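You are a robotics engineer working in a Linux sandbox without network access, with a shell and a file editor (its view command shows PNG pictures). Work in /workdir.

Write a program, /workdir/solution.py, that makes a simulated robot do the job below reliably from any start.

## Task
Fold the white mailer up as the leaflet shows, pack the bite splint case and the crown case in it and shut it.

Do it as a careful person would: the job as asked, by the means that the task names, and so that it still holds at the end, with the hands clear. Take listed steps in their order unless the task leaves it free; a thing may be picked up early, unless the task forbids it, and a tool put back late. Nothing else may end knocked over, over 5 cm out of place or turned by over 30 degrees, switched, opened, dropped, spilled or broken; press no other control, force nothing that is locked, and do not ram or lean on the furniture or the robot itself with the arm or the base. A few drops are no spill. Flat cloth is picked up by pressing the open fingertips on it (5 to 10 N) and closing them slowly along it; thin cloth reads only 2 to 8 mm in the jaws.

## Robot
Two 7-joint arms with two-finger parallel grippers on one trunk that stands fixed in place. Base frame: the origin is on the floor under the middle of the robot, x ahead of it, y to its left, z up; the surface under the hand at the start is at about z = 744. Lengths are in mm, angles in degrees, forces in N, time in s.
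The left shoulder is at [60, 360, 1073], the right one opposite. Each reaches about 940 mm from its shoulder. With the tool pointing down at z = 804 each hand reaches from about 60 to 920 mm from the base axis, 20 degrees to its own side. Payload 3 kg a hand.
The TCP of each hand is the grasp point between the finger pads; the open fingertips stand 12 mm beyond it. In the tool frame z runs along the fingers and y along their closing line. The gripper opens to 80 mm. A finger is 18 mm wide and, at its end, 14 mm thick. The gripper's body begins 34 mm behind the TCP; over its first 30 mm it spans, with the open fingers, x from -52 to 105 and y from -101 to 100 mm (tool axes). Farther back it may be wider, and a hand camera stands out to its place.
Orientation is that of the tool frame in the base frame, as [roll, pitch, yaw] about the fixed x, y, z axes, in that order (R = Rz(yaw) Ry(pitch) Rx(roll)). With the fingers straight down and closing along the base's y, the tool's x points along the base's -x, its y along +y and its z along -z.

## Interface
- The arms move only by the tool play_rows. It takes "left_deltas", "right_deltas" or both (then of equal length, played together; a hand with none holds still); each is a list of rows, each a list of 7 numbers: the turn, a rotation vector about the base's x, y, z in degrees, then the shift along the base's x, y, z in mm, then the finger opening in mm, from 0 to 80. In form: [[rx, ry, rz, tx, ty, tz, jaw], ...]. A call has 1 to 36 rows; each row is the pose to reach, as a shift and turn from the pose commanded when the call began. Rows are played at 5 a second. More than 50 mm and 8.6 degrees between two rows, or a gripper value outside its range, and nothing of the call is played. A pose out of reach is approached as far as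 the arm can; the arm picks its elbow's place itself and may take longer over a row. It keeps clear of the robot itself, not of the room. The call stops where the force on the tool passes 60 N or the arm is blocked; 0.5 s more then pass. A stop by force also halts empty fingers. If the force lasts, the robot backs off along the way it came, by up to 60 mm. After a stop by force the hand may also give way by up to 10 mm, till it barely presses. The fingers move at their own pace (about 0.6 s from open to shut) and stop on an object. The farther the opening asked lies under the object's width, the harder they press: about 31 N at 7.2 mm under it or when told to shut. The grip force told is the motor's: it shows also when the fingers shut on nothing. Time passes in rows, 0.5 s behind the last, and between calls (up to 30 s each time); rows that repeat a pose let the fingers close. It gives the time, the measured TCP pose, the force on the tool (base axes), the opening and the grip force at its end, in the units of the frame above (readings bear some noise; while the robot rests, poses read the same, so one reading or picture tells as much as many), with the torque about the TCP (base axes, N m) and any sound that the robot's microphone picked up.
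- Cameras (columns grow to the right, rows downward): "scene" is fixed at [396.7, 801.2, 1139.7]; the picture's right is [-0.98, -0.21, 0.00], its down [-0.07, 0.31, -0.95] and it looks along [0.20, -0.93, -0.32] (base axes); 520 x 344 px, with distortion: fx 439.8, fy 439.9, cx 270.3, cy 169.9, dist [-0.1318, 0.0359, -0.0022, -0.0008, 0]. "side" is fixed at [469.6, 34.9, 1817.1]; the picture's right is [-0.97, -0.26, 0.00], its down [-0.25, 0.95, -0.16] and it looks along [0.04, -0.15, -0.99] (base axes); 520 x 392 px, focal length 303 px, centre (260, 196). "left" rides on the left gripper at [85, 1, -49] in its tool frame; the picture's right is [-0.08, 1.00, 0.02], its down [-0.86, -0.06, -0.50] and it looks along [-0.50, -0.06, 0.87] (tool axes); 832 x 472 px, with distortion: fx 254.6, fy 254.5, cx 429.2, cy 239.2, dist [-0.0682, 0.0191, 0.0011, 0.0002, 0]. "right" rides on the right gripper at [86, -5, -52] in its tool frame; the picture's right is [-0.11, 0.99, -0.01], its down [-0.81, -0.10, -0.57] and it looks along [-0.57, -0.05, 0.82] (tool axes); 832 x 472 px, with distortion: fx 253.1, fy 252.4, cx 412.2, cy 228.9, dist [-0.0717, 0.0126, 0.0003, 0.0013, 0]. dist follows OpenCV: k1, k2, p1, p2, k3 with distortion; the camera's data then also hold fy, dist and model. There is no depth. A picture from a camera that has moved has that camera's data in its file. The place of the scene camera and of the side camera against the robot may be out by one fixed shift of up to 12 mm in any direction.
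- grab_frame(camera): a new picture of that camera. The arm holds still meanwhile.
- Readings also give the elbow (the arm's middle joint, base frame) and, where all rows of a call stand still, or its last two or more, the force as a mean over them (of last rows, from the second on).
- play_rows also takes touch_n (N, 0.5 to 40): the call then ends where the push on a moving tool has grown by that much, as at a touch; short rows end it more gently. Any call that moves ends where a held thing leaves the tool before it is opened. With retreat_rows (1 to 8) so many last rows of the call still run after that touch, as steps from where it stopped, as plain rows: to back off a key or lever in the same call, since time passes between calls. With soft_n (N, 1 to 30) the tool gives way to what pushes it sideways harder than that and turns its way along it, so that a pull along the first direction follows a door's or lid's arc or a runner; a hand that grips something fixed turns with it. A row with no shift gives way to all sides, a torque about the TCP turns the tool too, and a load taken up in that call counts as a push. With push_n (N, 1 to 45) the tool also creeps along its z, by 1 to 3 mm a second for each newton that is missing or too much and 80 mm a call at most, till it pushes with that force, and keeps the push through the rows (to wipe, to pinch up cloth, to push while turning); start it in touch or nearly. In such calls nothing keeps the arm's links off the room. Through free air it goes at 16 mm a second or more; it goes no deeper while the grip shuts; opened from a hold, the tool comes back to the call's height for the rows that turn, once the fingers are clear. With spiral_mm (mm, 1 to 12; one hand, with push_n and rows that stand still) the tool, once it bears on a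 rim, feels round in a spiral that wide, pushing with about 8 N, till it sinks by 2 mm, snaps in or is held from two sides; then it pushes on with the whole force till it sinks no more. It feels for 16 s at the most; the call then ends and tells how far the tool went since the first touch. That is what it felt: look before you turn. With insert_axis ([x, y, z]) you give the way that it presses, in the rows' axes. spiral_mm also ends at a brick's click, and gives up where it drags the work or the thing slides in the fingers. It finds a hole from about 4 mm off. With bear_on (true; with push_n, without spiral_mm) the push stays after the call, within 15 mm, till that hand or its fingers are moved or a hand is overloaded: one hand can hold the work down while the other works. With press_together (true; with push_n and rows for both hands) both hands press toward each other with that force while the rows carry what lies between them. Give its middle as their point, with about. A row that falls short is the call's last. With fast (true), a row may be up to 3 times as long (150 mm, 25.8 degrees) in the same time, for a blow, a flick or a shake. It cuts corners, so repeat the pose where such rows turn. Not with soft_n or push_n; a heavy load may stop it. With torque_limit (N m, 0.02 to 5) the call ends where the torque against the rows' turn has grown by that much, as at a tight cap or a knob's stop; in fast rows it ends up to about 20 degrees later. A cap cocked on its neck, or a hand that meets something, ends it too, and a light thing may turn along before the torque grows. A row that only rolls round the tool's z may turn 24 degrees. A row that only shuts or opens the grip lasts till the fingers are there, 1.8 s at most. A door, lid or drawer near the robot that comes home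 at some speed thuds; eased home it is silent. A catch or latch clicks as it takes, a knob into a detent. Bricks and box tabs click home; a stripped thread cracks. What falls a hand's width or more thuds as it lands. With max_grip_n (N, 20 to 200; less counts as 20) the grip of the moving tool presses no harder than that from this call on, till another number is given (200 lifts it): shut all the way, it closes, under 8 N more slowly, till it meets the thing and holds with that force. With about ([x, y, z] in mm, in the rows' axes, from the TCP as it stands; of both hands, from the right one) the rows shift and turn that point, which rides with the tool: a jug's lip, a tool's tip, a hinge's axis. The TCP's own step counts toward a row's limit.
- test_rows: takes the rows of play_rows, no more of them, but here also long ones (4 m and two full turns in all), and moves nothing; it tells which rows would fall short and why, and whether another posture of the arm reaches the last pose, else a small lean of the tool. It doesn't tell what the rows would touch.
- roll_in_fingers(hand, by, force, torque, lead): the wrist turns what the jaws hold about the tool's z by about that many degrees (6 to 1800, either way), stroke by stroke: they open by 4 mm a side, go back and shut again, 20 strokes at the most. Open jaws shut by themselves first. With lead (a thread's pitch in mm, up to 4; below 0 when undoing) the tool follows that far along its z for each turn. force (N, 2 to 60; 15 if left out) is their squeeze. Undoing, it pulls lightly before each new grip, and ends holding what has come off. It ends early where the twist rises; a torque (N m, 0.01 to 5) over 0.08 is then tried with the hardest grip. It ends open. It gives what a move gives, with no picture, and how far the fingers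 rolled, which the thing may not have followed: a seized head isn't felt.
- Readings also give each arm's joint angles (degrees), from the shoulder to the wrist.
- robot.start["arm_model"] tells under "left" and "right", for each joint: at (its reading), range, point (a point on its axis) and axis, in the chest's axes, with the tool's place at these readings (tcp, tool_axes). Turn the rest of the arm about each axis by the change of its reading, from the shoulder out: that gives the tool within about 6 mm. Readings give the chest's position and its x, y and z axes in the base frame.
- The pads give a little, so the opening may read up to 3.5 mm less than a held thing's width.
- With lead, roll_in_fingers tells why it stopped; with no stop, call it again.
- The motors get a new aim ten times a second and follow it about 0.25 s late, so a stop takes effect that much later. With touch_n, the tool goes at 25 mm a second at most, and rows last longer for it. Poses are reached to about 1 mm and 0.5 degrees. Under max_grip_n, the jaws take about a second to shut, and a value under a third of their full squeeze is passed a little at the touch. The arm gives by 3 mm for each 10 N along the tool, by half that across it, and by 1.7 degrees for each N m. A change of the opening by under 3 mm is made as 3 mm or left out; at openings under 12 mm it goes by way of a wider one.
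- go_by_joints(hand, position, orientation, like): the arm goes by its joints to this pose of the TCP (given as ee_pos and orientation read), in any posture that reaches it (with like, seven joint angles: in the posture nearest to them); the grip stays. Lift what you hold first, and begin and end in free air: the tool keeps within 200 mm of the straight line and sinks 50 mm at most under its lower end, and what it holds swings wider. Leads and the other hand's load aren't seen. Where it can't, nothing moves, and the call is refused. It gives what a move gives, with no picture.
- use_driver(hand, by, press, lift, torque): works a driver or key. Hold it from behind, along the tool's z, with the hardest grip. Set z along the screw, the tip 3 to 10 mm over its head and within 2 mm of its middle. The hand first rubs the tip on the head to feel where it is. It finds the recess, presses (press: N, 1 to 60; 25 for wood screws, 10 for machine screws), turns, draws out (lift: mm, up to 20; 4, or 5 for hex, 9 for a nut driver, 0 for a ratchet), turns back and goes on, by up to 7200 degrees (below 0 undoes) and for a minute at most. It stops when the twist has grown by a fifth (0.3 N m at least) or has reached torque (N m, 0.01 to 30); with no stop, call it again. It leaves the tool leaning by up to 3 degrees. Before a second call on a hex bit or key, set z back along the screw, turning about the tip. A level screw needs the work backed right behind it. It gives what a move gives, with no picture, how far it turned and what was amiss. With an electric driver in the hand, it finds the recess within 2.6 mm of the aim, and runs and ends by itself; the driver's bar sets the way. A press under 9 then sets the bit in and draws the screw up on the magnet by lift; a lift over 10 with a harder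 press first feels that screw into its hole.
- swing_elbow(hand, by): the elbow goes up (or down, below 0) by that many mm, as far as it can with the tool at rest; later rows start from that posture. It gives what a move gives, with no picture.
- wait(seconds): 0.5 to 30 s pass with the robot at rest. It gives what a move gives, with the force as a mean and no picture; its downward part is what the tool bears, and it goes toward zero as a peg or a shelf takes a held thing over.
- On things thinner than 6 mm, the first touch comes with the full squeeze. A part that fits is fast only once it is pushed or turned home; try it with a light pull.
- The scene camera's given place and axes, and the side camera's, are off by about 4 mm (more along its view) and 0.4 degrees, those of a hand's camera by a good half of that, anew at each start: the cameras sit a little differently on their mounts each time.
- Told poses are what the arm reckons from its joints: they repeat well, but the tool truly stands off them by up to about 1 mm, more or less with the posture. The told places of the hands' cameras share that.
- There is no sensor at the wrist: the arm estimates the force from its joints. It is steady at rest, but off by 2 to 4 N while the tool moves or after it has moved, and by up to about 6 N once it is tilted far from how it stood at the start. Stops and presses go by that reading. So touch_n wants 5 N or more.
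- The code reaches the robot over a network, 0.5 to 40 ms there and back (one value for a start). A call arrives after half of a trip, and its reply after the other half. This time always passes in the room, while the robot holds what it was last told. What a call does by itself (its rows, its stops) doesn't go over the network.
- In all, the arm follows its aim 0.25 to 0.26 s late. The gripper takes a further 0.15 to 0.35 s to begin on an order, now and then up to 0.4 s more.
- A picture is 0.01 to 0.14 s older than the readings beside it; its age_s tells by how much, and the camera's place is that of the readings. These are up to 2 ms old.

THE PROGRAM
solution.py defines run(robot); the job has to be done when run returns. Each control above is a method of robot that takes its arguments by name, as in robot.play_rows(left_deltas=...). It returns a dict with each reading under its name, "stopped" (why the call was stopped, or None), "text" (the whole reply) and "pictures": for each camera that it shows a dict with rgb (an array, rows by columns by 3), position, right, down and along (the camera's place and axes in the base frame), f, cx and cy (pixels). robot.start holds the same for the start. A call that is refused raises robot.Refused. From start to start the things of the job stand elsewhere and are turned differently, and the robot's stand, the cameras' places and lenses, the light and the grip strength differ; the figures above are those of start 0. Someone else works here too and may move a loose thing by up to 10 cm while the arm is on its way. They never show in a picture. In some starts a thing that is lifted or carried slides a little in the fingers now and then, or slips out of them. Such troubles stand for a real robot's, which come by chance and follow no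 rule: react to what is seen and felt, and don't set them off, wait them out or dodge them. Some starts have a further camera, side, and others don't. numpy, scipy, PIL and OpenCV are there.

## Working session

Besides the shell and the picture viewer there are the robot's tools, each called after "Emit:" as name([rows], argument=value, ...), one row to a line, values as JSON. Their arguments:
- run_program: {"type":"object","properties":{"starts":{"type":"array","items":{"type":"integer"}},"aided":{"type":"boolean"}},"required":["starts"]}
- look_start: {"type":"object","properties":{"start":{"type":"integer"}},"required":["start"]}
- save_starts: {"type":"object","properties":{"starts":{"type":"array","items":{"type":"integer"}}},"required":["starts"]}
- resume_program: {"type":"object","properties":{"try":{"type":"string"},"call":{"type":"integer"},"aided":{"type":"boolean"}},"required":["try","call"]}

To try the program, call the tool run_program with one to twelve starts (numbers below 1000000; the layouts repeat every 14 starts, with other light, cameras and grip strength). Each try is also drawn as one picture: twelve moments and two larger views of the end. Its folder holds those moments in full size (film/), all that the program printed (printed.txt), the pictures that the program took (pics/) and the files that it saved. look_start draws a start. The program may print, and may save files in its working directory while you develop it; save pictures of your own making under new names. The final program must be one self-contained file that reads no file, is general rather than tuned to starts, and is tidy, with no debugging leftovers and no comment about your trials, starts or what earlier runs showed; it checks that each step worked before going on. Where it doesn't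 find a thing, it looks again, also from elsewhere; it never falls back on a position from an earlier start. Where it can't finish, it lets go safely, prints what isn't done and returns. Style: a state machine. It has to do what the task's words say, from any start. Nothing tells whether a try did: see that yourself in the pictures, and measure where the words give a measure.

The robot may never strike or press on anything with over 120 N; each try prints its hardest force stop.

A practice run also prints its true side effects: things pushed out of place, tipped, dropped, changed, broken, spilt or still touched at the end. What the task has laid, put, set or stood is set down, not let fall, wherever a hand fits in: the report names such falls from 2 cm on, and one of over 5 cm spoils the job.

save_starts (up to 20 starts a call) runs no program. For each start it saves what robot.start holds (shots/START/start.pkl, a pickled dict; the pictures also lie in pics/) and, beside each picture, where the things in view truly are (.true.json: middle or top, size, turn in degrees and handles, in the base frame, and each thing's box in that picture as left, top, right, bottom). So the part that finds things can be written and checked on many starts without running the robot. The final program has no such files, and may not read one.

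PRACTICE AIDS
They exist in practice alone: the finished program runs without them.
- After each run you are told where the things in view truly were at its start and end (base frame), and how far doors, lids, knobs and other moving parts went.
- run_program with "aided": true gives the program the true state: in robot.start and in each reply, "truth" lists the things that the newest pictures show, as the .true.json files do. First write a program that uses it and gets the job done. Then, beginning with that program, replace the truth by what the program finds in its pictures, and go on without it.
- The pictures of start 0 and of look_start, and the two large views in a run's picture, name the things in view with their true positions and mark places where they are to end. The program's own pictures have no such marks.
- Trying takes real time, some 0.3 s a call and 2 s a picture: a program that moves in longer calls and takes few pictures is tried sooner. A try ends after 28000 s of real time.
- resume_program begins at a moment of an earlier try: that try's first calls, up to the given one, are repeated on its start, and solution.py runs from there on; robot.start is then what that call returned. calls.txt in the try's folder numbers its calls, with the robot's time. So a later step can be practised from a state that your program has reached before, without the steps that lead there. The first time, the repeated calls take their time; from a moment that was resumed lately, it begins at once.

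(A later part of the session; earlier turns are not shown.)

```bash
cd /workdir && cat p/f_job.py
```

```text
# ---------------------------------------------------------------- the job

SETTING_TIME = 8  # a crease held this long keeps about 60 % of its bend
SPRUNG = 53  # so a wall that was stood up springs back to this angle
LIFT = (0, 1, 2, 3, 4, 6, 8, 10, 12, 15, 18, 21, 25, 30, 35, 40, 45, 50)  # angles of a lift by the edge
LID = ("lid", "wing", "tuck flap")
EARS = [(hand, end) for end in ("front", "back") for hand in HANDS]
SIDE_FLAP = ("outer wall", "wall top", "inner wall")
FLAP_SHAPES = {"flat": (0, 0, 0), "sprung": (52, 40, 72), "rolled": (90, 90, 90)}
LID_SHAPES = {"shut": [90], "ajar": [78], "open": [55]}
UPRIGHT = dict.fromkeys(["front wall", "back wall"] + [f"{hand} {end} ear" for hand, end in EARS], 90)


def on_tuck_flap(lid, bend, along, outside=0.0):
    """y and z of a point on the tuck flap, with the lid raised by lid degrees and the flap bent by bend."""
    (c, s), (flap_c, flap_s) = cos_sin(lid), cos_sin(lid - bend)
    return 57.5 - 109.8 * c - along * flap_c + outside * flap_s, 64.3 + 109.8 * s + along * flap_s + outside * flap_c


class Job:
    """Each state does one step, checks it and returns the next state.

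    A state that meets trouble is entered again once the hands are clear; it looks first, and
    goes on from what it sees.
    """

    MOST_TROUBLES, MOST_VISITS = 4, 12

    def __init__(self, robot):
        self.arms = Arms(robot)
        self.corrections = {hand: np.zeros(7) for hand in HANDS}
        self.mailer = self.table = self.lead = None
        self.cases, self.visits = {}, Counter()

    def run(self):
        way_back = {self.arrange: self.survey, self.calibrate: self.survey, self.roll_first_side: self.raise_back_wall}
        state, troubles = self.survey, Counter()
        while state:
            step = state.__name__.replace("_", " ")
            if troubles[state] == self.MOST_TROUBLES or self.visits[state] == self.MOST_VISITS:
                print(f"Not done: the step '{step}' and all that follows it. The mailer is not packed and shut.")
                return
            self.visits[state] += 1
            try:
                state = state()
            except Trouble as trouble:
                print(f"{step}: {trouble}")
                self.withdraw()
                troubles[state] += 1
                state = way_back.get(state, state)
        print("Done: the mailer is folded, holds both cases and is shut.")

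    # ------------------------------------------------------------ looking

    def view(self, hand):
        picture = self.arms.call("grab_frame", camera=hand)["pictures"][hand]
        return View(picture, hand, self.arms.pose(hand), self.corrections)

    def overviews(self, spread=230):
        """Pictures of the whole table from high up."""
        views = []
        for x in (580, 400):
            frame = Mailer([x, 0, TABLE_ABOUT], WORK_YAW)
            self.arms.move_together({hand: [poser(frame, hand)(spread, 0, 360), STAY, STAY] for hand in HANDS})
            views += [self.view(hand) for hand in HANDS]
        return views

    def go_home(self, hands=HANDS):
        """Hands clear of the mailer, with their cameras on it."""
        self.arms.move_together({hand: [poser(self.mailer, hand)(140, -90, 260, spin=60), STAY, STAY] for hand in hands})
        for hand in hands:
            self.arms.raise_elbow(hand)

    def look(self, hands=HANDS, doubtful=()):
        """Find the mailer anew; the panels whose names end in a doubtful word don't count."""
        self.go_home(hands)
        views = [self.view(hand) for hand in hands]
        panels = [name for name in PANELS if not name.endswith(doubtful)]
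        for span, swing, band in ((16, 4, 4), (130, 40, 8)):
            shifts = np.arange(-span, span + 1, band)
            guess = search(self.mailer, views, panels, grid(shifts, shifts, 0), range(-swing, swing + 1, band // 2), band)
            mailer, agreeing = refine(guess, views, panels)
            if agreeing > 300 * len(hands):
                self.mailer = mailer
                return views
        raise Trouble("the mailer is not where it was")

    def measure(self, views, panel, low, high):
        self.mailer = self.mailer.bent(panel, crease_angle(self.mailer, views, panel, range(low, high + 1, 2)))
        return self.mailer.angles[panel]

    def likeliest(self, views, panels, shapes):
        """Which of the shapes the pictures show; each gives the bends of these panels."""
        origin, yaw, angles = self.mailer.origin, self.mailer.yaw, self.mailer.angles
        mailers = {shape: Mailer(origin, yaw, angles | dict(zip(panels, bends))) for shape, bends in shapes.items()}
        best = min(mailers, key=lambda shape: sum(view.misfit(mailers[shape], self.table) for view in views))
        self.mailer = mailers[best]
        return best

    def search_cases(self, names, views):
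        """Find the cases in these pictures, or else in new ones from other places."""
        for spread in (230, 400, 150, None):
            found = {name: find_case(name, views, self.table) for name in names}
            self.cases.update({name: case for name, case in found.items() if case})
            names = [name for name in names if not found[name]]
            if not names:
                return
            views = self.overviews(spread) if spread else []
        raise Trouble(f"the {names[0]} is not to be seen")

    def withdraw(self, hands=HANDS):
        """Set down what is carried, let go of the rest and lift the hands clear."""
        arms = self.arms
        for hand in hands:
            try:
                if arms.carrying == hand and arms.width(hand) > 15:
                    arms.carrying = None
                    arms.shift(hand, (self.table.height - arms.tip(hand)[2]) * Z, step=4, touch_n=6)
                arms.carrying = None if arms.carrying == hand else arms.carrying
                if arms.tip(hand)[2] < TABLE_ABOUT + 240:
                    arms.ease_off(hand, 0)
                    if arms.width(hand) > 1:
                        arms.jaws(hand, arms.width(hand) + 12)
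                    arms.shift(hand, -90 * arms.told[hand].axes[:, 2], step=8)
                    arms.shift(hand, (TABLE_ABOUT + 260 - arms.tip(hand)[2]) * Z, step=20)
            except Trouble as trouble:
                print(f"while lifting the {hand} hand clear: {trouble}")

    # ------------------------------------------------------------ handling the cases

    def grip_on(self, case, hand):
        """The pose that takes a case by its long sides; far away the wrist leans toward the shoulder."""
        outward = bearing(case.place - SHOULDERS[hand])
        askew = wrap(case.yaw - outward, 90 if case.length < 1.2 * case.width else 180)
        ahead, across = cos_sin(askew)
        needed = max(0, stretch(hand, case.place) - REACH) / 2.9
        lean = np.clip(needed * across, -8, 8)
        tilt = min(21, (needed - lean * across) / max(ahead, 0.3))
        height = 9 + 0.4 * abs(lean)
        return poser(Mailer(case.place, outward + askew - 90), "right")(0, 0, height, 80, lean=-lean, tilt=-tilt)

    def pick(self, name, hand):
        """Take the case and lift it just clear of the other things. Gives the pose it was taken in."""
        arms = self.arms
        heights = [170, 95, 35]
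        for _ in range(9):
            expected, height = self.cases[name], heights.pop(0)
            grip = self.grip_on(expected, hand)
            arms.move(hand, grip._replace(place=grip.place + height * Z), STAY, STAY, step=min(40, height / 3))
            case = self.cases[name] = find_case(name, [self.view(hand)], self.table) or expected
            if case is expected or np.linalg.norm(case.place - expected.place) > 15:
                heights = [130, 35]
            if not heights:
                break
        else:
            raise Trouble(f"the {name} is no longer where it was")
        grip = self.grip_on(case, hand)
        arms.move(hand, grip._replace(place=grip.place + 22 * Z), step=8)
        if arms.move(hand, grip, step=4, touch_n=8) and arms.pose(hand)[0][2] > grip.place[2] + 5:
            raise Trouble(f"the fingers came down on the {name}")
        arms.jaws(hand, 0, max_grip_n=200)
        if abs(arms.width(hand) - case.width) > 10:
            raise Trouble(f"the jaws missed the {name}")
        arms.carrying = hand
        arms.shift(hand, 28 * Z, step=10)
        return grip

    def release(self, hand, gap):
        if self.arms.width(hand) < 30:
            raise Trouble("the case has slipped out of the fingers")
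        self.arms.carrying = None
        self.arms.jaws(hand, self.arms.width(hand) + gap)

    def park(self, name, place):
        arms, hand = self.arms, nearer_hand(self.cases[name].place)
        grip = self.pick(name, hand)
        target = grip.place + place - self.cases[name].place
        arms.move(hand, Waypoint(target + 28 * Z), step=20)
        arms.move(hand, Waypoint(target), step=3, touch_n=6)
        self.release(hand, 16)
        arms.shift(hand, 170 * Z)

    # ------------------------------------------------------------ moving the flat blank

    def drag(self, poses):
        """Move the blank along the poses between two fingertips, as far as the arms get in one stroke."""
        arms = self.arms
        notch, count = best_stroke(poses)
        if count < 2:
            raise Trouble("the mailer is out of the hands' reach")
        twist = WORK_YAW - (poses[0].yaw + poses[count - 1].yaw) / 2
        spins = {hand: 90 * round((twist + 45 * SIDE[hand]) / 90) for hand in HANDS}

        def in_notch(hand, pose, gap, z):
            fingertip = np.abs(turn(Z, spins[hand]) @ [14, 9, 0])
            x, y, _ = SIDE[hand] * (notch + np.sign(notch) * (fingertip + gap))
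            return poser(pose, "right")(x, y, z + self.table.height - pose.origin[2], 0, spin=spins[hand])

        def both(stations, **options):
            return arms.move_together({hand: [in_notch(hand, *s) for s in stations] for hand in HANDS}, **options)

        start, end = poses[0], poses[count - 1]
        both([(start, 18, 160)] * 3)
        seen, agreeing = refine(start, [self.view(hand) for hand in HANDS], PANELS)
        if agreeing < 200 or np.linalg.norm(seen.origin - start.origin) > 10:
            raise Trouble("the mailer is no longer where it was")
        both([(start, 18, 26)], step=20)
        if both([(start, 18, 9)], step=4, touch_n=8) or not both([(start, 18, -10)], step=1.5, touch_n=6):
            raise Trouble("the fingertips did not find the table")
        self.table.height = arms.tip(max(HANDS, key=lambda hand: arms.force(hand)[2]))[2]
        both([(start, 18, 0.9), (start, 0.5, 0.9)], step=5)
        both([(pose, 0.5, 0.9) for pose in poses[:count]])
        both([(end, 6, 0.9), (end, 8, 30)], step=5)
        both([(end, 8, 200)])

    # ------------------------------------------------------------ states

    def survey(self):
        """Find the blank, the table and the cases."""
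        views = self.overviews(230 if self.table else 230 + 80 * (self.visits[self.survey] - 1))
        self.mailer = find_blank(views)
        table, self.table = self.table, self.table or Table(views, self.mailer)
        self.mailer.origin[2] = self.table.height
        self.search_cases(CASES, views)
        if not table:
            self.table.note_obstacles(self.cases.values())
        return self.arrange

    def arrange(self):
        """Make one move toward a layout in which the blank faces the robot with room all round."""
        plan = plan_layout(self.mailer, self.cases, self.table)
        if plan.parking:
            self.park(*next(iter(plan.parking.items())))
        elif not arrived(plan.poses):
            self.drag(plan.poses)
        else:
            return self.calibrate
        return self.survey

    def calibrate(self):
        """Feel the table's height, and find how the cameras sit by seeing the blank from three sides."""
        arms, heights, views = self.arms, [], []
        self.go_home()
        for hand in HANDS:
            at = poser(self.mailer, hand)
            arms.move(hand, at(130, 0, 60, 0, spin=60))
            arms.move(hand, at(130, 0, 14), step=12)
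            if not arms.move(hand, at(130, 0, -10), step=1.5, touch_n=6):
                raise Trouble("the fingertips did not find the table")
            heights.append(arms.tip(hand)[2] - CARD)
            arms.ease_off(hand)
            self.go_home([hand])
        self.table.height = self.mailer.origin[2] = np.mean(heights)
        for x, y, z, spin in ((140, -90, 260, 60), (130, 110, 220, 150), (150, -40, 200, -25)):
            arms.move_together({hand: [poser(self.mailer, hand)(x, y, z, spin=spin), STAY, STAY] for hand in HANDS})
            views += [self.view(hand) for hand in HANDS]
        self.mailer, agreeing = refine(self.mailer, views, PANELS, lenses=True)
        if agreeing < 2500:
            raise Trouble("the mailer is no longer where it was")
        self.lead = nearer_hand(self.mailer.origin)
        return self.crease_ears

    def crease_ears(self):
        """Give all four ears a lasting bend, so that they turn in with their walls."""
        for _ in range(3):
            views = self.look(doubtful=("ear",))
            slack = [(hand, end) for hand, end in EARS if self.measure(views, f"{hand} {end} ear", 0, 110) < 75]
            if not slack:
                return self.raise_front_wall
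            for k, (hand, end) in enumerate(slack):
                if k:
                    self.look(doubtful=("ear",))
                self.crease_ear(hand, end)
        raise Trouble("an ear does not stay up")

    def crease_ear(self, hand, end):
        arms, helper, y = self.arms, OTHER[hand], 84 if end == "back" else -84
        at, helper_at = poser(self.mailer, hand), poser(self.mailer, helper)

        def underside(angle, along):
            c, s = cos_sin(angle)
            return 85 + along * c + 1.5 * s, y, 1.5 + along * s - 1.5 * c

        def on_wall(z, x=45):
            return helper_at(x, 1.05 * y, z, 24, spin=90, lean=18, point=(9, 0, 12))

        def at_edge(angle, along, lean=0, up=0.0):
            return at(*np.add(underside(angle, along), up * Z), 0, lean=lean, point=(0, 14, 12))

        def behind(angle, along, up_finger=0, lean=20):
            return at(*underside(angle, along), 0, spin=90, lean=lean, point=(-9, 0, 12 - up_finger))

        arms.move_together({hand: [at_edge(0, 90, up=80)], helper: [on_wall(80, x=140)]})
        arms.move_together({hand: [at_edge(0, 62, up=70), at_edge(0, 62, up=15)],
                            helper: [on_wall(70), on_wall(15)]}, step=15)
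        arms.move(helper, on_wall(CARD), step=4)
        arms.bear_on(helper, 30)
        if self.mailer.angles[f"{hand} {end} ear"] < 15:  # lift it by the friction of a finger pressed to its edge
            arms.move(hand, at_edge(0, 61, up=-0.7), at_edge(0, 46, up=-0.7), step=3)
            arms.move(hand, *[at_edge(angle, 46, lean=0.3 * angle) for angle in LIFT])
< truncated lines 301-371 >
...le("the front wall has fallen back")
        return self.raise_back_wall

    def raise_back_wall(self):
        """Stand the back wall up; then the other gripper's body, laid across two ears, holds both walls upright."""
        arms, hand, helper = self.arms, self.lead, OTHER[self.lead]
        self.mailer = self.mailer.bent("front wall", SPRUNG)
        self.crank(hand, "back wall", 38, -10)
        self.look([helper])
        at = poser(self.mailer, helper)
        arms.move(helper, at(140, -42, 140, 0, lean=-3), at(140, -42, 70, lean=-3))
        arms.move(helper, at(140, -42, 34, lean=-3), step=12)
        arms.move(helper, *[at(140, y, z, lean=-3) for y, z in ((-42, 23), (-30, 20), (-19, 15), (-10, 10), (-3, 5))], step=2)
        arms.bear_on(helper, 35)
        self.let_ear_go(hand)
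        self.mailer.angles.update(UPRIGHT)
        return self.roll_first_side

    def roll_first_side(self):
        hand, helper = self.lead, OTHER[self.lead]
        self.roll_side(hand)
        self.arms.ease_off(helper)
        self.arms.shift(helper, self.mailer.axes @ [0, -10, 50])
        return self.roll_second_side

    def roll_second_side(self):
        arms, hand, helper = self.arms, OTHER[self.lead], self.lead
        self.look_at_side(hand, HANDS)
        at = poser(self.mailer, helper)
        arms.move(helper, at(100, -20, 110, 0, spin=45, lean=12))
        arms.move(helper, at(85, -15, 85, spin=45, lean=12), step=12)
        arms.move(helper, at(85, -15, 68, spin=45, lean=12), step=3)
        arms.bear_on(helper, 25)
        self.roll_side(hand)
        arms.ease_off(helper)
        arms.shift(helper, self.mailer.axes @ [0, -10, 50])
        return self.pack

    def look_at_side(self, hand, hands):
        """Find the mailer, and whether this side's flap is flat, has sprung half open or is rolled up."""
        panels = tuple(f"{hand} {panel}" for panel in SIDE_FLAP)
        views = self.look(hands, doubtful=panels)
        return self.likeliest(views, panels, FLAP_SHAPES), views

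    def roll_side(self, hand):
        """While the other hand holds the mailer down, roll a side flap over the ears until its tabs click."""
        for attempts_left in range(4, -1, -1):
            shape, views = self.look_at_side(hand, [hand])
            if shape == "rolled":
                return
            if min(crease_angle(self.mailer, views, wall, range(30, 93, 4)) for wall in ("front wall", "back wall")) < 65:
                raise Trouble("the front and back walls are not upright")
            if not attempts_left:
                raise Trouble(f"the tabs of the {hand} wall do not stay home")
            try:
                if shape == "flat":
                    self.lift_side_flap(hand)
                self.roll_over(hand, shape)
                self.press_tabs_home(hand)
            except Trouble as trouble:
                print(f"rolling the {hand} wall: {trouble}")
                self.withdraw([hand])

    def lift_side_flap(self, hand):
        """Bend the flap's end up by the friction of a finger pressed to its edge, so that a finger fits under it."""
        arms, at = self.arms, poser(self.mailer, hand)

        def at_edge(angle, along, up=0.0):
            c, s = cos_sin(angle)
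            top_c, top_s = cos_sin(np.interp(angle, [0, 15, 50], [0, 7, 12]))
            return at(151.3 + 6.9 * top_c + along * c + 1.5 * s, -4, 1.5 + 6.9 * top_s + along * s - 1.5 * c + up, 0,
                      lean=0.2 * angle, point=(0, 14, 12))

        arms.move(hand, at_edge(0, 80, up=130), at_edge(0, 72, up=70))
        arms.move(hand, at_edge(0, 72, up=15), step=12)
        arms.move(hand, at_edge(0, 70, up=-0.8), at_edge(0, 55.5, up=-0.8), step=3)
        arms.move(hand, *[at_edge(angle, 55.5) for angle in LIFT])
        arms.wait(5)
        arms.move(hand, at_edge(50, 68), at_edge(30, 72), step=5)

    def roll_over(self, hand, shape):
        """The inner finger raises the flap and tucks its end down inside; the outer one keeps the wall up."""
        arms, at = self.arms, poser(self.mailer, hand)

        def finger_back(x, z, lean, jaw=0):
            return at(x, -4, z, jaw, lean=lean, point=(0, 14 + jaw / 2, 12))

        def raising(angle, jaw=0):
            c, s = cos_sin(angle)
            return finger_back(88.3 + 92 * c, 1.5 + 92 * s, np.interp(angle, [32, 60], [30, 25]), jaw)

        def astride(x, z, lean, outer_x):
            jaw = (outer_x - x) / cos_sin(lean)[0]
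            return at(x, -4, z, jaw, lean=lean, point=(0, jaw / 2, 12))

        def tucking(angle, along, lean, outer_x=90.5):
            c, s = cos_sin(angle)
            return astride(82 + along * c + 1.5 * s, 67 + along * s - 1.5 * c, lean, outer_x)

        if shape == "flat":
            arms.move(hand, finger_back(225, 14, 20), step=5)
            arms.move(hand, finger_back(211, 15, 20), finger_back(203, 28, 25), finger_back(191, 38, 30),
                      finger_back(180, 42, 30), raising(32), raising(45), raising(60, 30),
                      *[raising(angle, 60) for angle in range(70, 111, 10)], astride(52, 80, 25, 110), step=4, swing=3)
        else:
            arms.move(hand, astride(88, 140, 32, 150))
            arms.move(hand, astride(88, 80, 32, 150), astride(50, 79, 30, 112), step=4)
        for stage in ([astride(36, 82, 25, 100), tucking(172, 50, 25, 92)],
                      [tucking(185, 49, 24), tucking(200, 47, 22), tucking(215, 45, 18)],
                      [tucking(230, 43, 12), tucking(240, 42, 8), tucking(250, 41, 4)],
                      [tucking(258, 40.5, 0), tucking(265, 40, 0)]):
            arms.move(hand, *stage, step=3, swing=2, max_grip_n=200)
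            if np.linalg.norm(arms.force(hand)) > 35:
                raise Trouble(f"the {hand} inner wall is caught on something")

    def press_tabs_home(self, hand):
        """The jaws guide the tabs to their slots while the palm presses on the wall's top.

        Where a steady push is not enough, a squeeze and release jogs the tabs in.
        """
        arms, at, clicks = self.arms, poser(self.mailer, hand), self.arms.clicks
        for snug in (11.2, 10.6, 11.6):
            arms.move(hand, at(86, -4, 26, 0), *[STAY] * 20, step=9)
            arms.jaws(hand, 15)
            arms.jaws(hand, snug)
            for jaw, force in ((snug, 10), (snug, 30), (snug, 38), (snug, 28), (15, 28), (15, 38), (15, 45),
                               (0, 30), (15, 30), (0, 37), (15, 37), (0, 44), (15, 44)):
                if arms.clicks == clicks:
                    arms.move(hand, Waypoint(jaw=jaw), *[STAY] * 11, push_n=force)
            arms.ease_off(hand, 0)
            if arms.clicks > clicks:
                break
        arms.jaws(hand, 50)
        if arms.clicks > clicks:
            arms.push(hand, 35, rows=15)
        arms.ease_off(hand)
        arms.move(hand, at(90, -4, 100, 70), step=6)

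    def packed(self, name):
        return np.all(np.abs(self.mailer.from_base(self.cases[name].place)[:2]) < [70, 45])

    def pack(self):
        """Put the first case that is still outside into the box."""
        self.search_cases(CASES, self.look())
        waiting = [name for name in CASES if not self.packed(name)]
        if not waiting:
            return self.crease_wings
        arms, name = self.arms, waiting[0]
        x, y, _ = self.mailer.from_base(self.cases[name].place)
        hand = "right" if x > 0 else "left"
        at = poser(self.mailer, hand)
        inside = [self.mailer.from_base(self.cases[other].place)[0] for other in CASES if other not in waiting]
        side = -SIDE[hand] * np.sign(inside[0]) if inside else 1

        self.stand_aside(OTHER[hand])
        arms.move(hand, at(270, 0, 250, spin=45))
        self.pick(name, hand)
        half = arms.width(hand) / 2
        slot, depth = side * (50 - half), 26 if inside else 21  # a finger has to stay above the first case
        place = self.mailer.to_base([SIDE[hand] * max(abs(x), 265), y, 0])
        arms.move(hand, Waypoint(np.append(place[:2], arms.told[hand].place[2])),
                  at(265, -4, 36), at(200, -4, 36), at(150, -4, 88), at(slot, -4, 88), step=20)
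        arms.move(hand, at(slot, -4, depth), step=4, touch_n=7)
        if self.mailer.from_base(arms.tip(hand))[2] > 31:
            raise Trouble(f"the {name} does not go down into the box")
        self.release(hand, 4)
        arms.move(hand, at(slot, -4, 50), step=8)
        if not inside:  # push it aside for the second case, but leave room for the lid's wing
            arms.move(hand, at(slot - half - 22, -4, 50, 0))
            arms.move(hand, at(slot - half - 22, -4, 20.5), at(62 - 2 * half - 14, -4, 20.5), step=4)
        arms.shift(hand, 70 * Z, step=15)
        arms.move(hand, at(150, -20, 150))
        return self.pack

    def hold_side_wall(self, hand):
        arms, at = self.arms, poser(self.mailer, hand)
        arms.move(hand, at(130, -70, 110, 30, tilt=-15), at(85, -51, 85, tilt=-15))
        arms.move(hand, at(85, -36, 36, tilt=-15), step=10)
        arms.jaws(hand, 0, max_grip_n=200)
        if not 5 < arms.width(hand) < 14:
            raise Trouble(f"the jaws missed the {hand} wall")
        arms.bear_on(hand, 15)

    def let_side_wall_go(self, hand):
        arms = self.arms
        arms.ease_off(hand, 0)
        arms.jaws(hand, 24)
        arms.shift(hand, -55 * arms.told[hand].axes[:, 2], step=12)
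        arms.move(hand, poser(self.mailer, hand)(180, -80, 130))

    def crease_wings(self):
        """Crease the first wing that is still flat."""
        views = self.look(doubtful=("wing",))
        flat = [hand for hand in HANDS if self.measure(views, f"{hand} wing", 0, 96) < 45]
        if not flat:
            return self.crease_tuck_flap
        self.stand_aside(flat[0])
        self.hold_side_wall(OTHER[flat[0]])
        self.crease_wing(flat[0])
        self.let_side_wall_go(OTHER[flat[0]])
        return self.crease_wings

    def crease_wing(self, hand):
        """From the side, push the wing forward with the back of a finger, then squeeze it toward the lid."""
        arms, at = self.arms, poser(self.mailer, hand)

        def behind(angle, along, jaw, face, away=0):
            c, s = cos_sin(angle)
            return at(77 + along * c + 1.5 * s + away, 59 - along * s + 1.5 * c, 122 + away / 3, jaw,
                      spin=90, lean=72, point=(9, jaw / 2 + face, 12))

        arms.move(hand, behind(-30, 45, 0, 14, away=90))
        arms.move(hand, behind(-30, 45, 0, 14), step=15)
        arms.move(hand, *[behind(angle, 40, 0, 14) for angle in (0, 15, 30, 45)],
                  behind(55, 42, 20, 14), behind(65, 44, 40, 14), behind(75, 45, 60, 14), behind(88, 46, 60, 14),
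                  behind(95, 32, 60, 0), behind(110, 31, 48, 0), behind(125, 31, 32, 0),
                  behind(140, 30, 21, 0), behind(157, 30, 14.7, 0), step=3, max_grip_n=200)
        arms.wait(SETTING_TIME)
        arms.move(hand, behind(125, 31, 45, 0), behind(95, 34, 60, 0), step=4)
        arms.move(hand, behind(95, 34, 60, 0, away=110), step=15)
        self.stand_aside(hand)
        self.mailer = self.mailer.bent(f"{hand} wing", 93)

    def stand_aside(self, hand):
        self.arms.move(hand, poser(self.mailer, hand)(270, -20, 220, spin=45))
        self.arms.raise_elbow(hand)

    def crease_tuck_flap(self):
        """Pinch the flap from the side and bend it forward."""
        arms, hand = self.arms, "left"
        self.look()
        at = poser(self.mailer, hand)

        def on_flap(bend, jaw, away=0):
            return at(54 + away, *on_tuck_flap(92, bend, 34), jaw, spin=90, lean=75, tilt=2 - bend)

        self.stand_aside(hand)
        self.hold_side_wall(OTHER[hand])
        arms.move(hand, on_flap(0, 60, away=100))
        arms.move(hand, on_flap(0, 60), step=15)
        arms.jaws(hand, 0, max_grip_n=20)
        arms.move(hand, *[on_flap(bend, 0) for bend in range(5, 86, 5)], swing=3)
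        arms.wait(6)
        if not 1 < arms.width(hand) < 8:
            raise Trouble("the jaws missed the tuck flap")
        arms.move(hand, *[on_flap(bend, 0) for bend in range(80, 49, -5)])
        arms.jaws(hand, 16)
        arms.move(hand, on_flap(50, 16, away=100), step=15)
        self.stand_aside(hand)
        self.let_side_wall_go(OTHER[hand])
        self.stand_aside(OTHER[hand])
        self.mailer = self.mailer.bent("tuck flap", 47)
        return self.shut

    def shut(self):
        """One finger on the tuck flap draws the lid down and steers the flap in behind the front wall."""
        arms, hand, helper = self.arms, "left", "right"
        self.look(doubtful=("tuck flap",))

        def on_rim(z, away=0):
            return poser(self.mailer, helper)(91 + away, -33, z, 80, spin=90, lean=16, point=(0, -47, 12))

        def on_flap(lid, bend, along, face=0, jaw=63, forward=0, down=0):
            y, z = on_tuck_flap(lid, bend, along, CARD / 2)
            return poser(self.mailer, hand)(45, y - forward, z - down, jaw, spin=90, lean=15, tilt=-11,
                                            point=(9, jaw / 2 + face, 12))

        arms.move(helper, on_rim(110, away=30))
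        arms.move(helper, on_rim(80), step=10)
        arms.move(helper, on_rim(62), step=3)
        arms.bear_on(helper, 30)
        self.look([hand], doubtful=("tuck flap",))
        arms.move(hand, poser(self.mailer, hand)(150, 0, 260, 63, spin=90, lean=15, tilt=-11), on_flap(92, 48, 50, 14, down=-40))
        arms.move(hand, on_flap(92, 48, 50, 14), on_flap(91, 65, 50, 14), on_flap(88, 85, 50, 14), step=3)
        arms.move(hand, on_flap(75, 88, 36), on_flap(65, 90, 36), on_flap(55, 94, 36), step=3)
        for bend in (116, 124, 132):
            arms.move(hand, on_flap(46, bend - 10, 36), on_flap(40, bend - 2, 37), step=3)
            if not arms.move(hand, *[on_flap(lid, bend, 37.5) for lid in (35, 28, 23)], step=3, touch_n=12):
                break
        else:
            raise Trouble("the tuck flap does not go in")
        arms.move(hand, on_flap(23, 110, 38, jaw=80, forward=19, down=-1),
                  on_flap(23, 110, 38, jaw=80, forward=21, down=14), step=3)
        arms.push(hand, 15, rows=8)
        arms.wait(10)
        for each in (hand, helper):
            arms.ease_off(each)
            arms.shift(each, 60 * Z)
            self.go_home([each])
        self.mailer.angles.update({"lid": 90, "tuck flap": 90})
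        return self.inspect

    def inspect(self):
        """See that the lid stays shut by itself."""
        self.arms.wait(SETTING_TIME)
        self.look(doubtful=LID)
        self.arms.move_together({hand: [poser(self.mailer, hand)(150, -50, 190, spin=90, lean=25), STAY, STAY]
                                 for hand in HANDS})
        if self.likeliest([self.view(hand) for hand in HANDS], ["lid"], LID_SHAPES) != "shut":
            raise Trouble("the lid has sprung open")
        return None


def run(robot):
    Job(robot).run()
```

```bash
cd /workdir && sed -n 298,375p p/f_job.py
```

```text
        if self.mailer.angles[f"{hand} {end} ear"] < 15:  # lift it by the friction of a finger pressed to its edge
            arms.move(hand, at_edge(0, 61, up=-0.7), at_edge(0, 46, up=-0.7), step=3)
            arms.move(hand, *[at_edge(angle, 46, lean=0.3 * angle) for angle in LIFT])
            arms.wait(5)
            arms.move(hand, at_edge(50, 58, lean=15), at_edge(35, 70, lean=10), step=5)
        arms.move(hand, behind(30, 70), behind(20, 60, 10))
        arms.move(hand, *[behind(angle, 51, 7.25 + angle / 8) for angle in (22, 30, 40, 50, 60, 70)],
                  *[behind(angle, 35) for angle in (*range(75, 150, 10), 152, 158)], step=4)
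        arms.wait(SETTING_TIME)
        arms.move(hand, behind(130, 40), behind(110, 45), behind(90, 55), behind(80, 90), behind(45, 120, lean=0))
        arms.move(helper, on_wall(70), on_wall(90, x=140))
        self.mailer = self.mailer.bent(f"{hand} {end} ear", 94)

    def look_at_wall(self, wall, hands=HANDS):
        """Find the mailer, and whether this wall still lies flat or how far it has sprung back."""
        views = self.look(hands, doubtful=("front wall", "front ear") if wall == "front wall" else (wall, "back ear", *LID))
        if self.measure(views, wall, 0, 66) < 15:
            self.mailer = self.mailer.bent(wall, 0)
        return self.mailer.angles[wall]

    def hold_side_flap(self, hand):
        arms, at = self.arms, poser(self.mailer, hand)
        arms.move(hand, at(175, 0, 130, 60, spin=90), at(175, 0, 60, spin=90))
        arms.move(hand, at(175, 0, 15, spin=90), step=12)
        arms.move(hand, at(175, 0, CARD, spin=90), step=4)
        arms.bear_on(hand, 30)

    def crank(self, hand, wall, first_tilt, last_tilt):
        """Pinch an upright ear and use it as a crank to stand its wall up; ends holding it.

        The wrist can't turn all the way with the wall, so it takes a new grip on the way.
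        """
        arms, way = self.arms, 1 if wall == "back wall" else -1

        def on_ear(angle, jaw=0, up=-1.0):
            c, s = cos_sin(angle)
            return poser(self.mailer, hand)(85, way * (56.5 + 41 * (c - s)), 1.5 + 41 * (c + s) + up, jaw,
                                            tilt=way * max(last_tilt, first_tilt + start - angle), point=(0, 0, 3))

        start = self.look_at_wall(wall)
        self.hold_side_flap(OTHER[hand])
        for _ in range(4):
            end = min(start + first_tilt - last_tilt, 75)
            arms.move(hand, on_ear(start, 30, up=95), on_ear(start, 30, up=45))
            arms.move(hand, on_ear(start, 30, up=0), step=10)
            arms.jaws(hand, 0, max_grip_n=20)
            arms.wait(0.5)
            if not 1 < arms.width(hand) < 6:
                raise Trouble(f"the jaws missed the {wall}'s ear")
            arms.move(hand, *[on_ear(angle) for angle in np.linspace(start, end, 16)])
            if end > 60:
                arms.move(hand, *[on_ear(angle) for angle in np.linspace(end, 90.5, 10)], push_n=20)
                arms.wait(SETTING_TIME)
                arms.ease_off(OTHER[hand])
                arms.shift(OTHER[hand], 120 * Z)
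                self.mailer = self.mailer.bent(wall, 90)
                return
            arms.wait(SETTING_TIME)
            self.let_ear_go(hand)
            start = self.look_at_wall(wall, [hand])
        raise Trouble(f"the {wall} does not come up")

    def let_ear_go(self, hand):
        self.arms.jaws(hand, 16)
        self.arms.shift(hand, 90 * Z, step=15)

    def raise_front_wall(self):
        self.crank(self.lead, "front wall", 28, -24)
        pull = np.clip(self.mailer.origin[0] - (WORK_X - PULL), 0, PULL)
        self.arms.shift(self.lead, self.mailer.axes @ [0, -pull, 1], step=8)
        self.mailer.origin = self.mailer.to_base(-pull * Y)
        self.let_ear_go(self.lead)
        if self.look_at_wall("front wall") < SPRUNG - 10:
            raise Trouble("the front wall has fallen back")
        return self.raise_back_wall

    def raise_back_wall(self):
        """Stand the back wall up; then the other gripper's body, laid across two ears, holds both walls upright."""
```

```bash
cd /workdir && ./ts 1 70 055_start8; grep -n plan runs/055_start8/log.txt; cat p/z_dev.py | head -120
```

```text
7 pick:824 |l 158.0,-204.1,179.0 F 2,0,-0 w80.0 |  @0.4,0.3,2.2 y0.1
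case bite  err 1.3,2.7 y1 -1.7,1.1
9 pick:824 |l 156.8,-204.7,104.0 F -1,0,0 w80.0 |  @0.4,0.3,2.2 y0.1
case bite  err 0.8,2.3 y0 -2.3,0.8
11 pick:824 |l 157.3,-204.5,43.9 F -0,-2,0 w80.0 |  @0.4,0.3,2.2 y0.1
case bite  err 0.8,1.5 y-0 -1.9,0.1
13 pick:833 |l 156.4,-203.0,30.8 F -0,-1,0 w80.0 |  @0.4,0.3,2.2 y0.1
14 pick:834 |l 156.6,-203.1,8.9 F 0,-1,1 w80.0 |  @0.4,0.3,2.2 y0.1
15 pick:836 |l 156.5,-203.0,9.2 F -0,-1,1 w54.2 |  @0.4,0.3,2.2 y0.1
16 pick:840 |l 156.9,-203.1,37.1 F 1,-0,-0 w54.2 |  @0.4,0.3,2.2 y0.1
17 park:853 |l -37.9,-312.0,38.0 F 0,0,-2 w54.2 |  @0.4,0.3,2.2 y0.1
18 park:854 |l -38.3,-312.3,9.3 F 1,-1,0 w54.2 |  @0.4,0.3,2.2 y0.1
19 release:847 |l -38.5,-312.3,9.4 F 1,-1,1 w70.2 |  @0.4,0.3,2.2 y0.1
20 park:856 |l -38.6,-311.6,178.7 F 1,-2,-0 w70.2 |  @0.4,0.3,2.2 y0.1
== survey call 20 t35
21 overviews:739 |l 184.9,-300.5,366.8 F 1,-1,0 w70.2 |r 18.4,127.9,366.6 F 0,0,1 w80.0 |  @0.4,0.3,2.2 y0.1
24 overviews:739 |l 352.3,-235.3,366.6 F -1,-1,-1 w70.2 |r 186.3,193.8,366.5 F 1,-0,1 w80.0 |  @0.4,0.3,2.2 y0.1
case bite  err -0.8,3.9 y1 -4.7,0.1
case crown err -2.3,-0.9 y-0 -1.0,-4.9
== arrange call 26 t40
plan 161 590,-60,737 from 643,-117,737 159 @0.2,0.3,2.2 y0.2 {}
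27 drag:878 |l 162.7,-88.9,160.2 F 1,-1,-1 w0.0 |r -168.0,84.4,160.0 F 1,-1,1 w0.0 |  @0.2,0.3,2.2 y0.2
30 drag:882 |l 163.2,-89.1,26.5 F 1,-2,2 w0.0 |r -168.4,83.9,26.9 F 2,-1,1 w0.0 |  @0.2,0.3,2.2 y0.2
31 drag:883 |l 163.0,-88.9,9.4 F 1,0,1 w0.0 |r -167.8,84.1,8.8 F 2,-1,2 w0.0 |  @0.2,0.3,2.2 y0.2
NOTE 32 drag:883 stopped in row 7 (left hand): the force on the tool changed by as much as was asked
32 drag:883 |l 162.7,-89.4,2.5 F 1,-0,2 w0.0 |r -167.8,83.9,2.3 F 2,-0,2 w0.0 |  @0.2,0.3,2.2 y0.2
33 drag:886 |l 145.7,-71.3,3.3 F 1,-2,1 w0.0 |r -151.2,66.7,3.8 F -1,1,1 w0.0 |  @-0.4,-1.0,2.2 y0.2
34 drag:887 |l 217.3,4.7,3.2 F 3,0,2 w0.0 |r -99.3,-78.1,3.3 F -1,-0,0 w0.0 |  @59.4,-33.6,2.2 y39.2
35 drag:888 |l 228.0,4.2,32.4 F 1,-0,-0 w0.0 |r -110.5,-77.9,32.9 F 0,-0,-0 w0.0 |  @59.4,-33.6,2.2 y39.2
36 drag:889 |l 227.3,3.9,203.3 F -0,1,-0 w0.0 |r -110.0,-77.0,202.7 F 1,-0,1 w0.0 |  @59.4,-33.6,2.2 y39.2
== survey call 36 t70
37 overviews:739 |l 184.4,-300.1,366.6 F 0,2,0 w0.0 |r 18.2,128.3,366.5 F 1,-0,0 w0.0 |  @59.4,-33.6,2.2 y39.2
40 overviews:739 |l 352.6,-235.4,366.2 F -0,-1,1 w0.0 |r 185.5,193.3,366.6 F 1,0,0 w0.0 |  @59.4,-33.6,2.2 y39.2
case bite  err -2.2,5.0 y-1 -5.0,-0.2
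case crown err -3.2,0.3 y-2 -1.4,-4.6
== arrange call 42 t76
plan 70 590,0,740 from 600,-63,740 -162 @0.6,0.8,-0.1 y-0.4 {'bite ': '440,-304'}
43 pick:824 |l -250.9,-156.6,178.7 F -0,-0,-1 w80.0 |  @0.6,0.8,-0.1 y-0.4
case bite  err 0.4,4.1 y0 -3.3,0.6
45 pick:824 |l -253.2,-155.0,104.1 F 0,1,-0 w80.0 |  @0.6,0.8,-0.1 y-0.4
case bite  err -0.4,3.5 y-0 -3.6,-1.0
47 pick:824 |l -252.6,-154.3,44.0 F 1,-1,0 w80.0 |  @0.6,0.8,-0.1 y-0.4
case bite  err -1.2,3.6 y-0 -4.7,-2.3
49 pick:833 |l -251.9,-154.7,31.2 F 0,-0,0 w80.0 |  @0.6,0.8,-0.1 y-0.4
50 pick:834 |l -252.2,-154.9,8.7 F 1,-2,0 w80.0 |  @0.6,0.8,-0.1 y-0.4
51 pick:836 |l -252.2,-154.9,8.9 F 1,-2,0 w54.2 |  @0.6,0.8,-0.1 y-0.4
52 pick:840 |l -251.9,-154.8,36.8 F 1,-1,-0 w54.2 |  @0.6,0.8,-0.1 y-0.4
53 park:853 |l 228.3,178.0,34.6 F 1,-2,-1 w54.2 |  @0.6,0.8,-0.1 y-0.4
NOTE 54 park:854 stopped in row 10 (left hand): the force on the tool changed by as much as was asked
54 park:854 |l 229.0,177.8,9.1 F 1,-0,2 w54.2 |  @0.6,0.8,-0.1 y-0.4
55 release:847 |l 229.0,177.8,9.0 F 1,-0,2 w70.2 |  @0.6,0.8,-0.1 y-0.4
NOTE 56 park:856 left hand out of reach, approached as far as the arm can: row 3 (row 3: the arm would meet the other arm; short by 30.0 mm and 0.0 degrees)
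56 park:856 |l 228.8,178.2,81.8 F 1,-0,-1 w70.2 |  @0.6,0.8,-0.1 y-0.4
arrange: the left arm does not get there
57 withdraw:796 |l 228.7,178.1,81.5 F 1,0,-1 w70.2 |  @0.6,0.8,-0.1 y-0.4
58 withdraw:798 |l 228.8,178.0,81.5 F 1,0,-1 w80.0 |  @0.6,0.8,-0.1 y-0.4
NOTE 59 withdraw:799 left hand out of reach, approached as far as the arm can: row 1 (row 1: the arm would meet the other arm; short by 7.0 mm and 0.0 degrees)
59 withdraw:799 |l 228.7,178.1,81.5 F 1,0,-1 w80.0 |  @0.6,0.8,-0.1 y-0.4
while lifting the left hand clear: the left arm does not get there
== survey call 59 t113
NOTE 60 overviews:739 left hand out of reach, approached as far as the arm can: row 1 (row 1: the arm would meet the other arm; short by 30.0 mm and 2.0 degrees
NOTE 60 overviews:739 right hand out of reach, approached as far as the arm can: row 1 (row 1: the arm would meet the other arm; short by 25.0 mm and 0.0 degree
NOTE 60 overviews:739 stopped in row 1 (left hand): the arm was blocked (arm near the other arm)
60 overviews:739 |l 228.2,177.9,81.4 F 1,-0,0 w80.0 |r 242.2,95.3,364.3 F 1,-1,0 w0.0 |  @0.6,0.8,-0.1 y-0.4
NOTE 61 overviews:739 left hand out of reach, approached as far as the arm can: row 1 (row 1: the arm would meet the other arm; short by 30.0 mm and 2.0 degrees
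NOTE 61 overviews:739 right hand out of reach, approached as far as the arm can: row 1 (row 1: the arm would meet the other arm; short by 25.0 mm and 0.0 degree
NOTE 61 overviews:739 stopped in row 1 (left hand): the arm was blocked (arm near the other arm)
61 overviews:739 |l 228.8,178.0,81.5 F 2,-0,0 w80.0 |r 242.2,95.4,364.4 F 1,-1,1 w0.0 |  @0.6,0.8,-0.1 y-0.4
NOTE 62 overviews:739 left hand out of reach, approached as far as the arm can: row 1 (row 1: the arm would meet the other arm; short by 30.0 mm and 2.0 degrees
NOTE 62 overviews:739 right hand out of reach, approached as far as the arm can: row 1 (row 1: the arm would meet the other arm; short by 25.0 mm and 0.0 degree
NOTE 62 overviews:739 stopped in row 1 (left hand): the arm was blocked (arm near the other arm)
62 overviews:739 |l 228.3,177.9,81.6 F 1,-1,1 w80.0 |r 242.2,95.3,364.3 F 0,-0,0 w0.0 |  @0.6,0.8,-0.1 y-0.4
survey: stopped in row 1 (left hand): the arm was blocked (arm near the other arm)
63 withdraw:796 |l 228.8,178.0,81.5 F 1,-1,1 w80.0 |  @0.6,0.8,-0.1 y-0.4
64 withdraw:798 |l 228.8,178.0,81.5 F 1,-1,1 w80.0 |  @0.6,0.8,-0.1 y-0.4
NOTE 65 withdraw:799 left hand out of reach, approached as far as the arm can: row 1 (row 1: the arm would meet the other arm; short by 8.0 mm and 0.0 degrees)
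65 withdraw:799 |l 228.8,178.0,81.5 F 1,-1,1 w80.0 |  @0.6,0.8,-0.1 y-0.4
while lifting the left hand clear: the left arm does not get there
== survey call 65 t117
NOTE 66 overviews:739 left hand out of reach, approached as far as the arm can: row 1 (row 1: the arm would meet the other arm; short by 30.0 mm and 2.0 degrees
NOTE 66 overviews:739 right hand out of reach, approached as far as the arm can: row 1 (row 1: the arm would meet the other arm; short by 25.0 mm and 0.0 degree
NOTE 66 overviews:739 stopped in row 1 (left hand): the arm was blocked (arm near the other arm)
66 overviews:739 |l 228.3,177.9,81.6 F -0,-1,1 w80.0 |r 242.2,95.3,364.3 F 1,-1,0 w0.0 |  @0.6,0.8,-0.1 y-0.4
NOTE 67 overviews:739 left hand out of reach, approached as far as the arm can: row 1 (row 1: the arm would meet the other arm; short by 30.0 mm and 2.0 degrees
NOTE 67 overviews:739 right hand out of reach, approached as far as the arm can: row 1 (row 1: the arm would meet the other arm; short by 25.0 mm and 0.0 degree
NOTE 67 overviews:739 stopped in row 1 (left hand): the arm was blocked (arm near the other arm)
67 overviews:739 |l 228.8,178.0,81.5 F 0,-1,0 w80.0 |r 242.3,95.5,364.3 F 1,-0,0 w0.0 |  @0.6,0.8,-0.1 y-0.4
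NOTE 68 overviews:739 left hand out of reach, approached as far as the arm can: row 1 (row 1: the arm would meet the other arm; short by 30.0 mm and 2.0 degrees
NOTE 68 overviews:739 right hand out of reach, approached as far as the arm can: row 1 (row 1: the arm would meet the other arm; short by 25.0 mm and 0.0 degree
NOTE 68 overviews:739 stopped in row 1 (left hand): the arm was blocked (arm near the other arm)
68 overviews:739 |l 228.3,177.9,81.6 F 0,-2,-0 w80.0 |r 242.2,95.3,364.3 F 0,-0,2 w0.0 |  @0.6,0.8,-0.1 y-0.4
survey: stopped in row 1 (left hand): the arm was blocked (arm near the other arm)
69 withdraw:796 |l 228.8,177.9,81.5 F 1,-2,0 w80.0 |  @0.6,0.8,-0.1 y-0.4
70 withdraw:798 |l 228.8,177.9,81.5 F 0,-2,0 w80.0 |  @0.6,0.8,-0.1 y-0.4
NOTE 71 withdraw:799 left hand out of reach, approached as far as the arm can: row 1 (row 1: the arm would meet the other arm; short by 8.0 mm and 0.0 degrees)
3:  plan 181 590,-60,737 from 643,-117,737 159 @0.4,0.3,2.2 y0.1 {'bite ': '792,160'}
6:  plan 161 590,-60,737 from 643,-117,737 159 @0.2,0.3,2.2 y0.2 {}
10:  plan 70 590,0,740 from 600,-63,740 -162 @0.6,0.8,-0.1 y-0.4 {'bite ': '440,-304'}


# ======== development layer (not part of the final program)
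import pickle as _pk, sys as _sys, json as _js, builtins as _bi, traceback as _tb
_log=open('log.txt','w'); _tr=open('trace.txt','w'); D=dict(truth={},n=0,job=None,pic=0,fresh=set())
def print(*a,both=True):
    s=' '.join(map(str,a))+'\n'; _tr.write(s); _tr.flush()
    if both: _log.write(s); _log.flush()
SH={'front wall':'F','back wall':'B','lid':'lid','tuck flap':'tuck','left lid wing':'Lw','right lid wing':'Rw','left front ear':'LFe','right front ear':'RFe','left back ear':'LBe','right back ear':'RBe','left outer wall':'Lo','left wall top':'Lt','left inner wall':'Li','right outer wall':'Ro','right wall top':'Rt','right inner wall':'Ri'}
def _f(v,n=1): return ','.join(f'{x:.{n}f}' for x in v)
def _angles():
    T=D['truth']; return ' '.join(f"{v}={T['white mailer '+k]['now']:.0f}" for k,v in SH.items() if 'white mailer '+k in D['fresh'] and abs(T['white mailer '+k]['now'])>1.5 and (abs(T['white mailer '+k]['now']-90)>1.5 or v in('lid','tuck','Lw','Rw')))
def _err():
    M=D['job'].mailer; m=D['truth'].get('white mailer')
    if M is None or m is None or 'white mailer' not in D['fresh']: return ''
    return f"@{_f(M.from_base(np.array(m['centre']))-[0,0,1.5])} y{wrap(m['yaw']-M.yaw):.1f}"+(f" TILT{m['tilt']}" if m['tilt'] else '')
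def _wrap(cls,name):
    def deco(f):
        old=getattr(cls,name)
        def new(s,*a,**k): return f(old,s,*a,**k)
        new.__name__=name; setattr(cls,name,new)
    return deco
@_wrap(Arms,'call')
def _(old,s,control,**k):
    r=old(s,control,**k); D['n']+=1
    if r.get('truth'): D['truth'].update({t['name']:t for t in r['truth']}); D['fresh']={t['name'] for t in r['truth']}
    K=tuple(h+x for h in HANDS for x in ('_ee_pos','_orientation','_contact_force','_mean force','_still pressing','_torque','_width','_finger_force','_joint angles','_elbow',' joints allow'))+('time_s','chest','stops so far')
    if control!='grab_frame':
        fr=_sys._getframe()
        while fr and not isinstance(fr.f_locals.get('self'),Job): fr=fr.f_back
        where=f'{fr.f_code.co_name}:{fr.f_lineno}' if fr else '?'
        for l in r['text'].split('\n'):
            if l and not l.startswith(K): print('  NOTE',D['n'],where,l[:170],both='touch_n' not in k or 'reach' in l or 'held' in l)
        M=D['job'].mailer
        if M: print(' ',D['n'],where,*[f"|{h[0]} {_f(M.from_base(s.tip(h)))} F {_f(s.force(h)@M.axes,0)} w{s.width(h):.1f} e{_f(np.array(s.reading[h+'_elbow'])[1:]*[-SIDE[h],1],0)} j{_f(np.array(s.reading[h+'_joint angles'])[[0,2]],0)}" for h in HANDS if h+'_deltas' in k or k.get('hand')==h or control=='wait' and k['seconds']>1 or np.linalg.norm(s.force(h))>8],'|',_angles(),_err(),both=False)
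    return r
@_wrap(Job,'view')
def _(old,s,hand):
    r=s.arms.call('grab_frame',camera=hand); p=r['pictures'][hand]; M=s.mailer
    _pk.dump(dict(p={**p,'rgb':cv2.imencode('.png',np.asarray(p['rgb']))[1]},hand=hand,pose=s.arms.pose(hand),cor=dict(s.corrections),truth=dict(D['truth']),fresh=D['fresh'],state=D.get('state'),M=M and (M.origin,M.yaw,M.angles)),open(f"v{D['n']:03d}.pkl",'wb'))
    return View(p,hand,s.arms.pose(hand),s.corrections)
_refine=refine
def refine(*a,**k):
    r=_refine(*a,**k); D['agree']=r[1]; return r
@_wrap(Job,'look')
def _(old,s,*a,**k):
    M=s.mailer
    try: return old(s,*a,**k)
    finally: print('  look',D['n'],'moved',_f(M.from_base(s.mailer.origin)[:2]),f'{wrap(s.mailer.yaw-M.yaw):.1f}','L',D.get('agree'),_err(),_angles())
@_wrap(Job,'measure')
def _(old,s,v,panel,*a):
    r=old(s,v,panel,*a); t=D['truth'].get('white mailer '+panel.replace('wing','lid wing')); print('  measure',panel,r,t and t['now'],both=bool(not t or abs(r-t['now'])>5)); return r
@_wrap(Job,'likeliest')
def _(old,s,views,P,shapes):
    r=old(s,views,P,shapes)
    print('  shape',P[0],r,[int(sum(v.misfit(Mailer(s.mailer.origin,s.mailer.yaw,s.mailer.angles|dict(zip(P,a))),s.table) for v in views)) for a in shapes.values()],_angles(),both=r not in('flat','rolled')); return r
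_find_case=find_case
def find_case(name,*a):
    c=_find_case(name,*a); t=D['truth'].get(name)
    if c and t: print('  case',name[:5],'err',_f(c.place[:2]-t['centre'][:2]),f"y{wrap(c.yaw-t['yaw'],90):.0f}",_f(np.array([c.length,c.width])-t['size'][:2]),both=bool(np.linalg.norm(c.place[:2]-t['centre'][:2])>5))
    else: print('  case',name[:5],c and _f(c.place),both=not c)
    return c
_plan=plan_layout
def plan_layout(*a):
    p=_plan(*a); print('  plan',f'{p.cost:.0f}',_f(p.poses[-1].origin,0),'from',_f(p.poses[0].origin,0),round(p.poses[0].yaw),_err(),{k[:5]:_f(v[:2],0) for k,v in p.parking.items()}); return p
class _Stop(Exception): pass
def _state(old,s):
    D['state']=old.__name__; M=s.mailer
    print('==',old.__name__,'call',D['n'],f"t{s.arms.reading['time_s']:.0f}")
    _pk.dump(dict(state=old.__name__,n=D['n'],M=M and (M.origin.tolist(),float(M.yaw),M.angles),cor={h:v.tolist() for h,v in s.corrections.items()},table=s.table and (float(s.table.height),s.table.outline.tolist()),told={h:(t.place.tolist(),t.axes.tolist(),float(t.jaw)) for h,t in s.arms.told.items()},cases={k:(c.place.tolist(),*map(float,c[1:])) for k,c in s.cases.items()},extra={k:v for k,v in vars(s).items() if isinstance(v,(str,int,float))}),open(f"s{D['n']:03d}.pkl",'wb'))
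    if old.__name__==STOP: raise _Stop
    return old(s)
for _n in 'survey arrange calibrate crease_ears raise_front_wall raise_back_wall roll_first_side roll_second_side pack crease_wings crease_tuck_flap shut inspect'.split():
    if hasattr(Job,_n): _wrap(Job,_n)(_state)
def run(robot):
    j=D['job']=Job(robot)
    if robot.start.get('truth'): D['truth']={t['name']:t for t in robot.start['truth']}
    if RESUME:
        R=RESUME; D['n']=R['n']; j.mailer=R['M'] and Mailer(*R['M']); j.corrections.update({h:np.array(v) for h,v in R['cor'].items()})
        if R['table']: j.table=Table.__new__(Table); j.table.height=R['table'][0]; j.table.outline=np.array(R['table'][1])
        j.arms.told={h:Waypoint(np.array(t[0]),np.array(t[1]),t[2]) for h,t in R['told'].items()}
        j.cases={k:Case(np.array(c[0]),*c[1:]) for k,c in R['cases'].items()}; vars(j).update(R['extra'])
        def first(): del j.survey; return getattr(j,R['state'])
        j.survey=first
    try: j.run()
    except _Stop: pass
    except Exception: print(_tb.format_exc())
    M=j.mailer; T=D['truth']
    if M: print('END',f"t{j.arms.reading['time_s']:.0f}",_angles(),*[f"{n[:5]} {_f(M.from_base(np.array(T[n]['centre'])),0)} y{wrap(T[n]['yaw']-M.yaw,90):.0f}" for n in CASES if n in T])
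```

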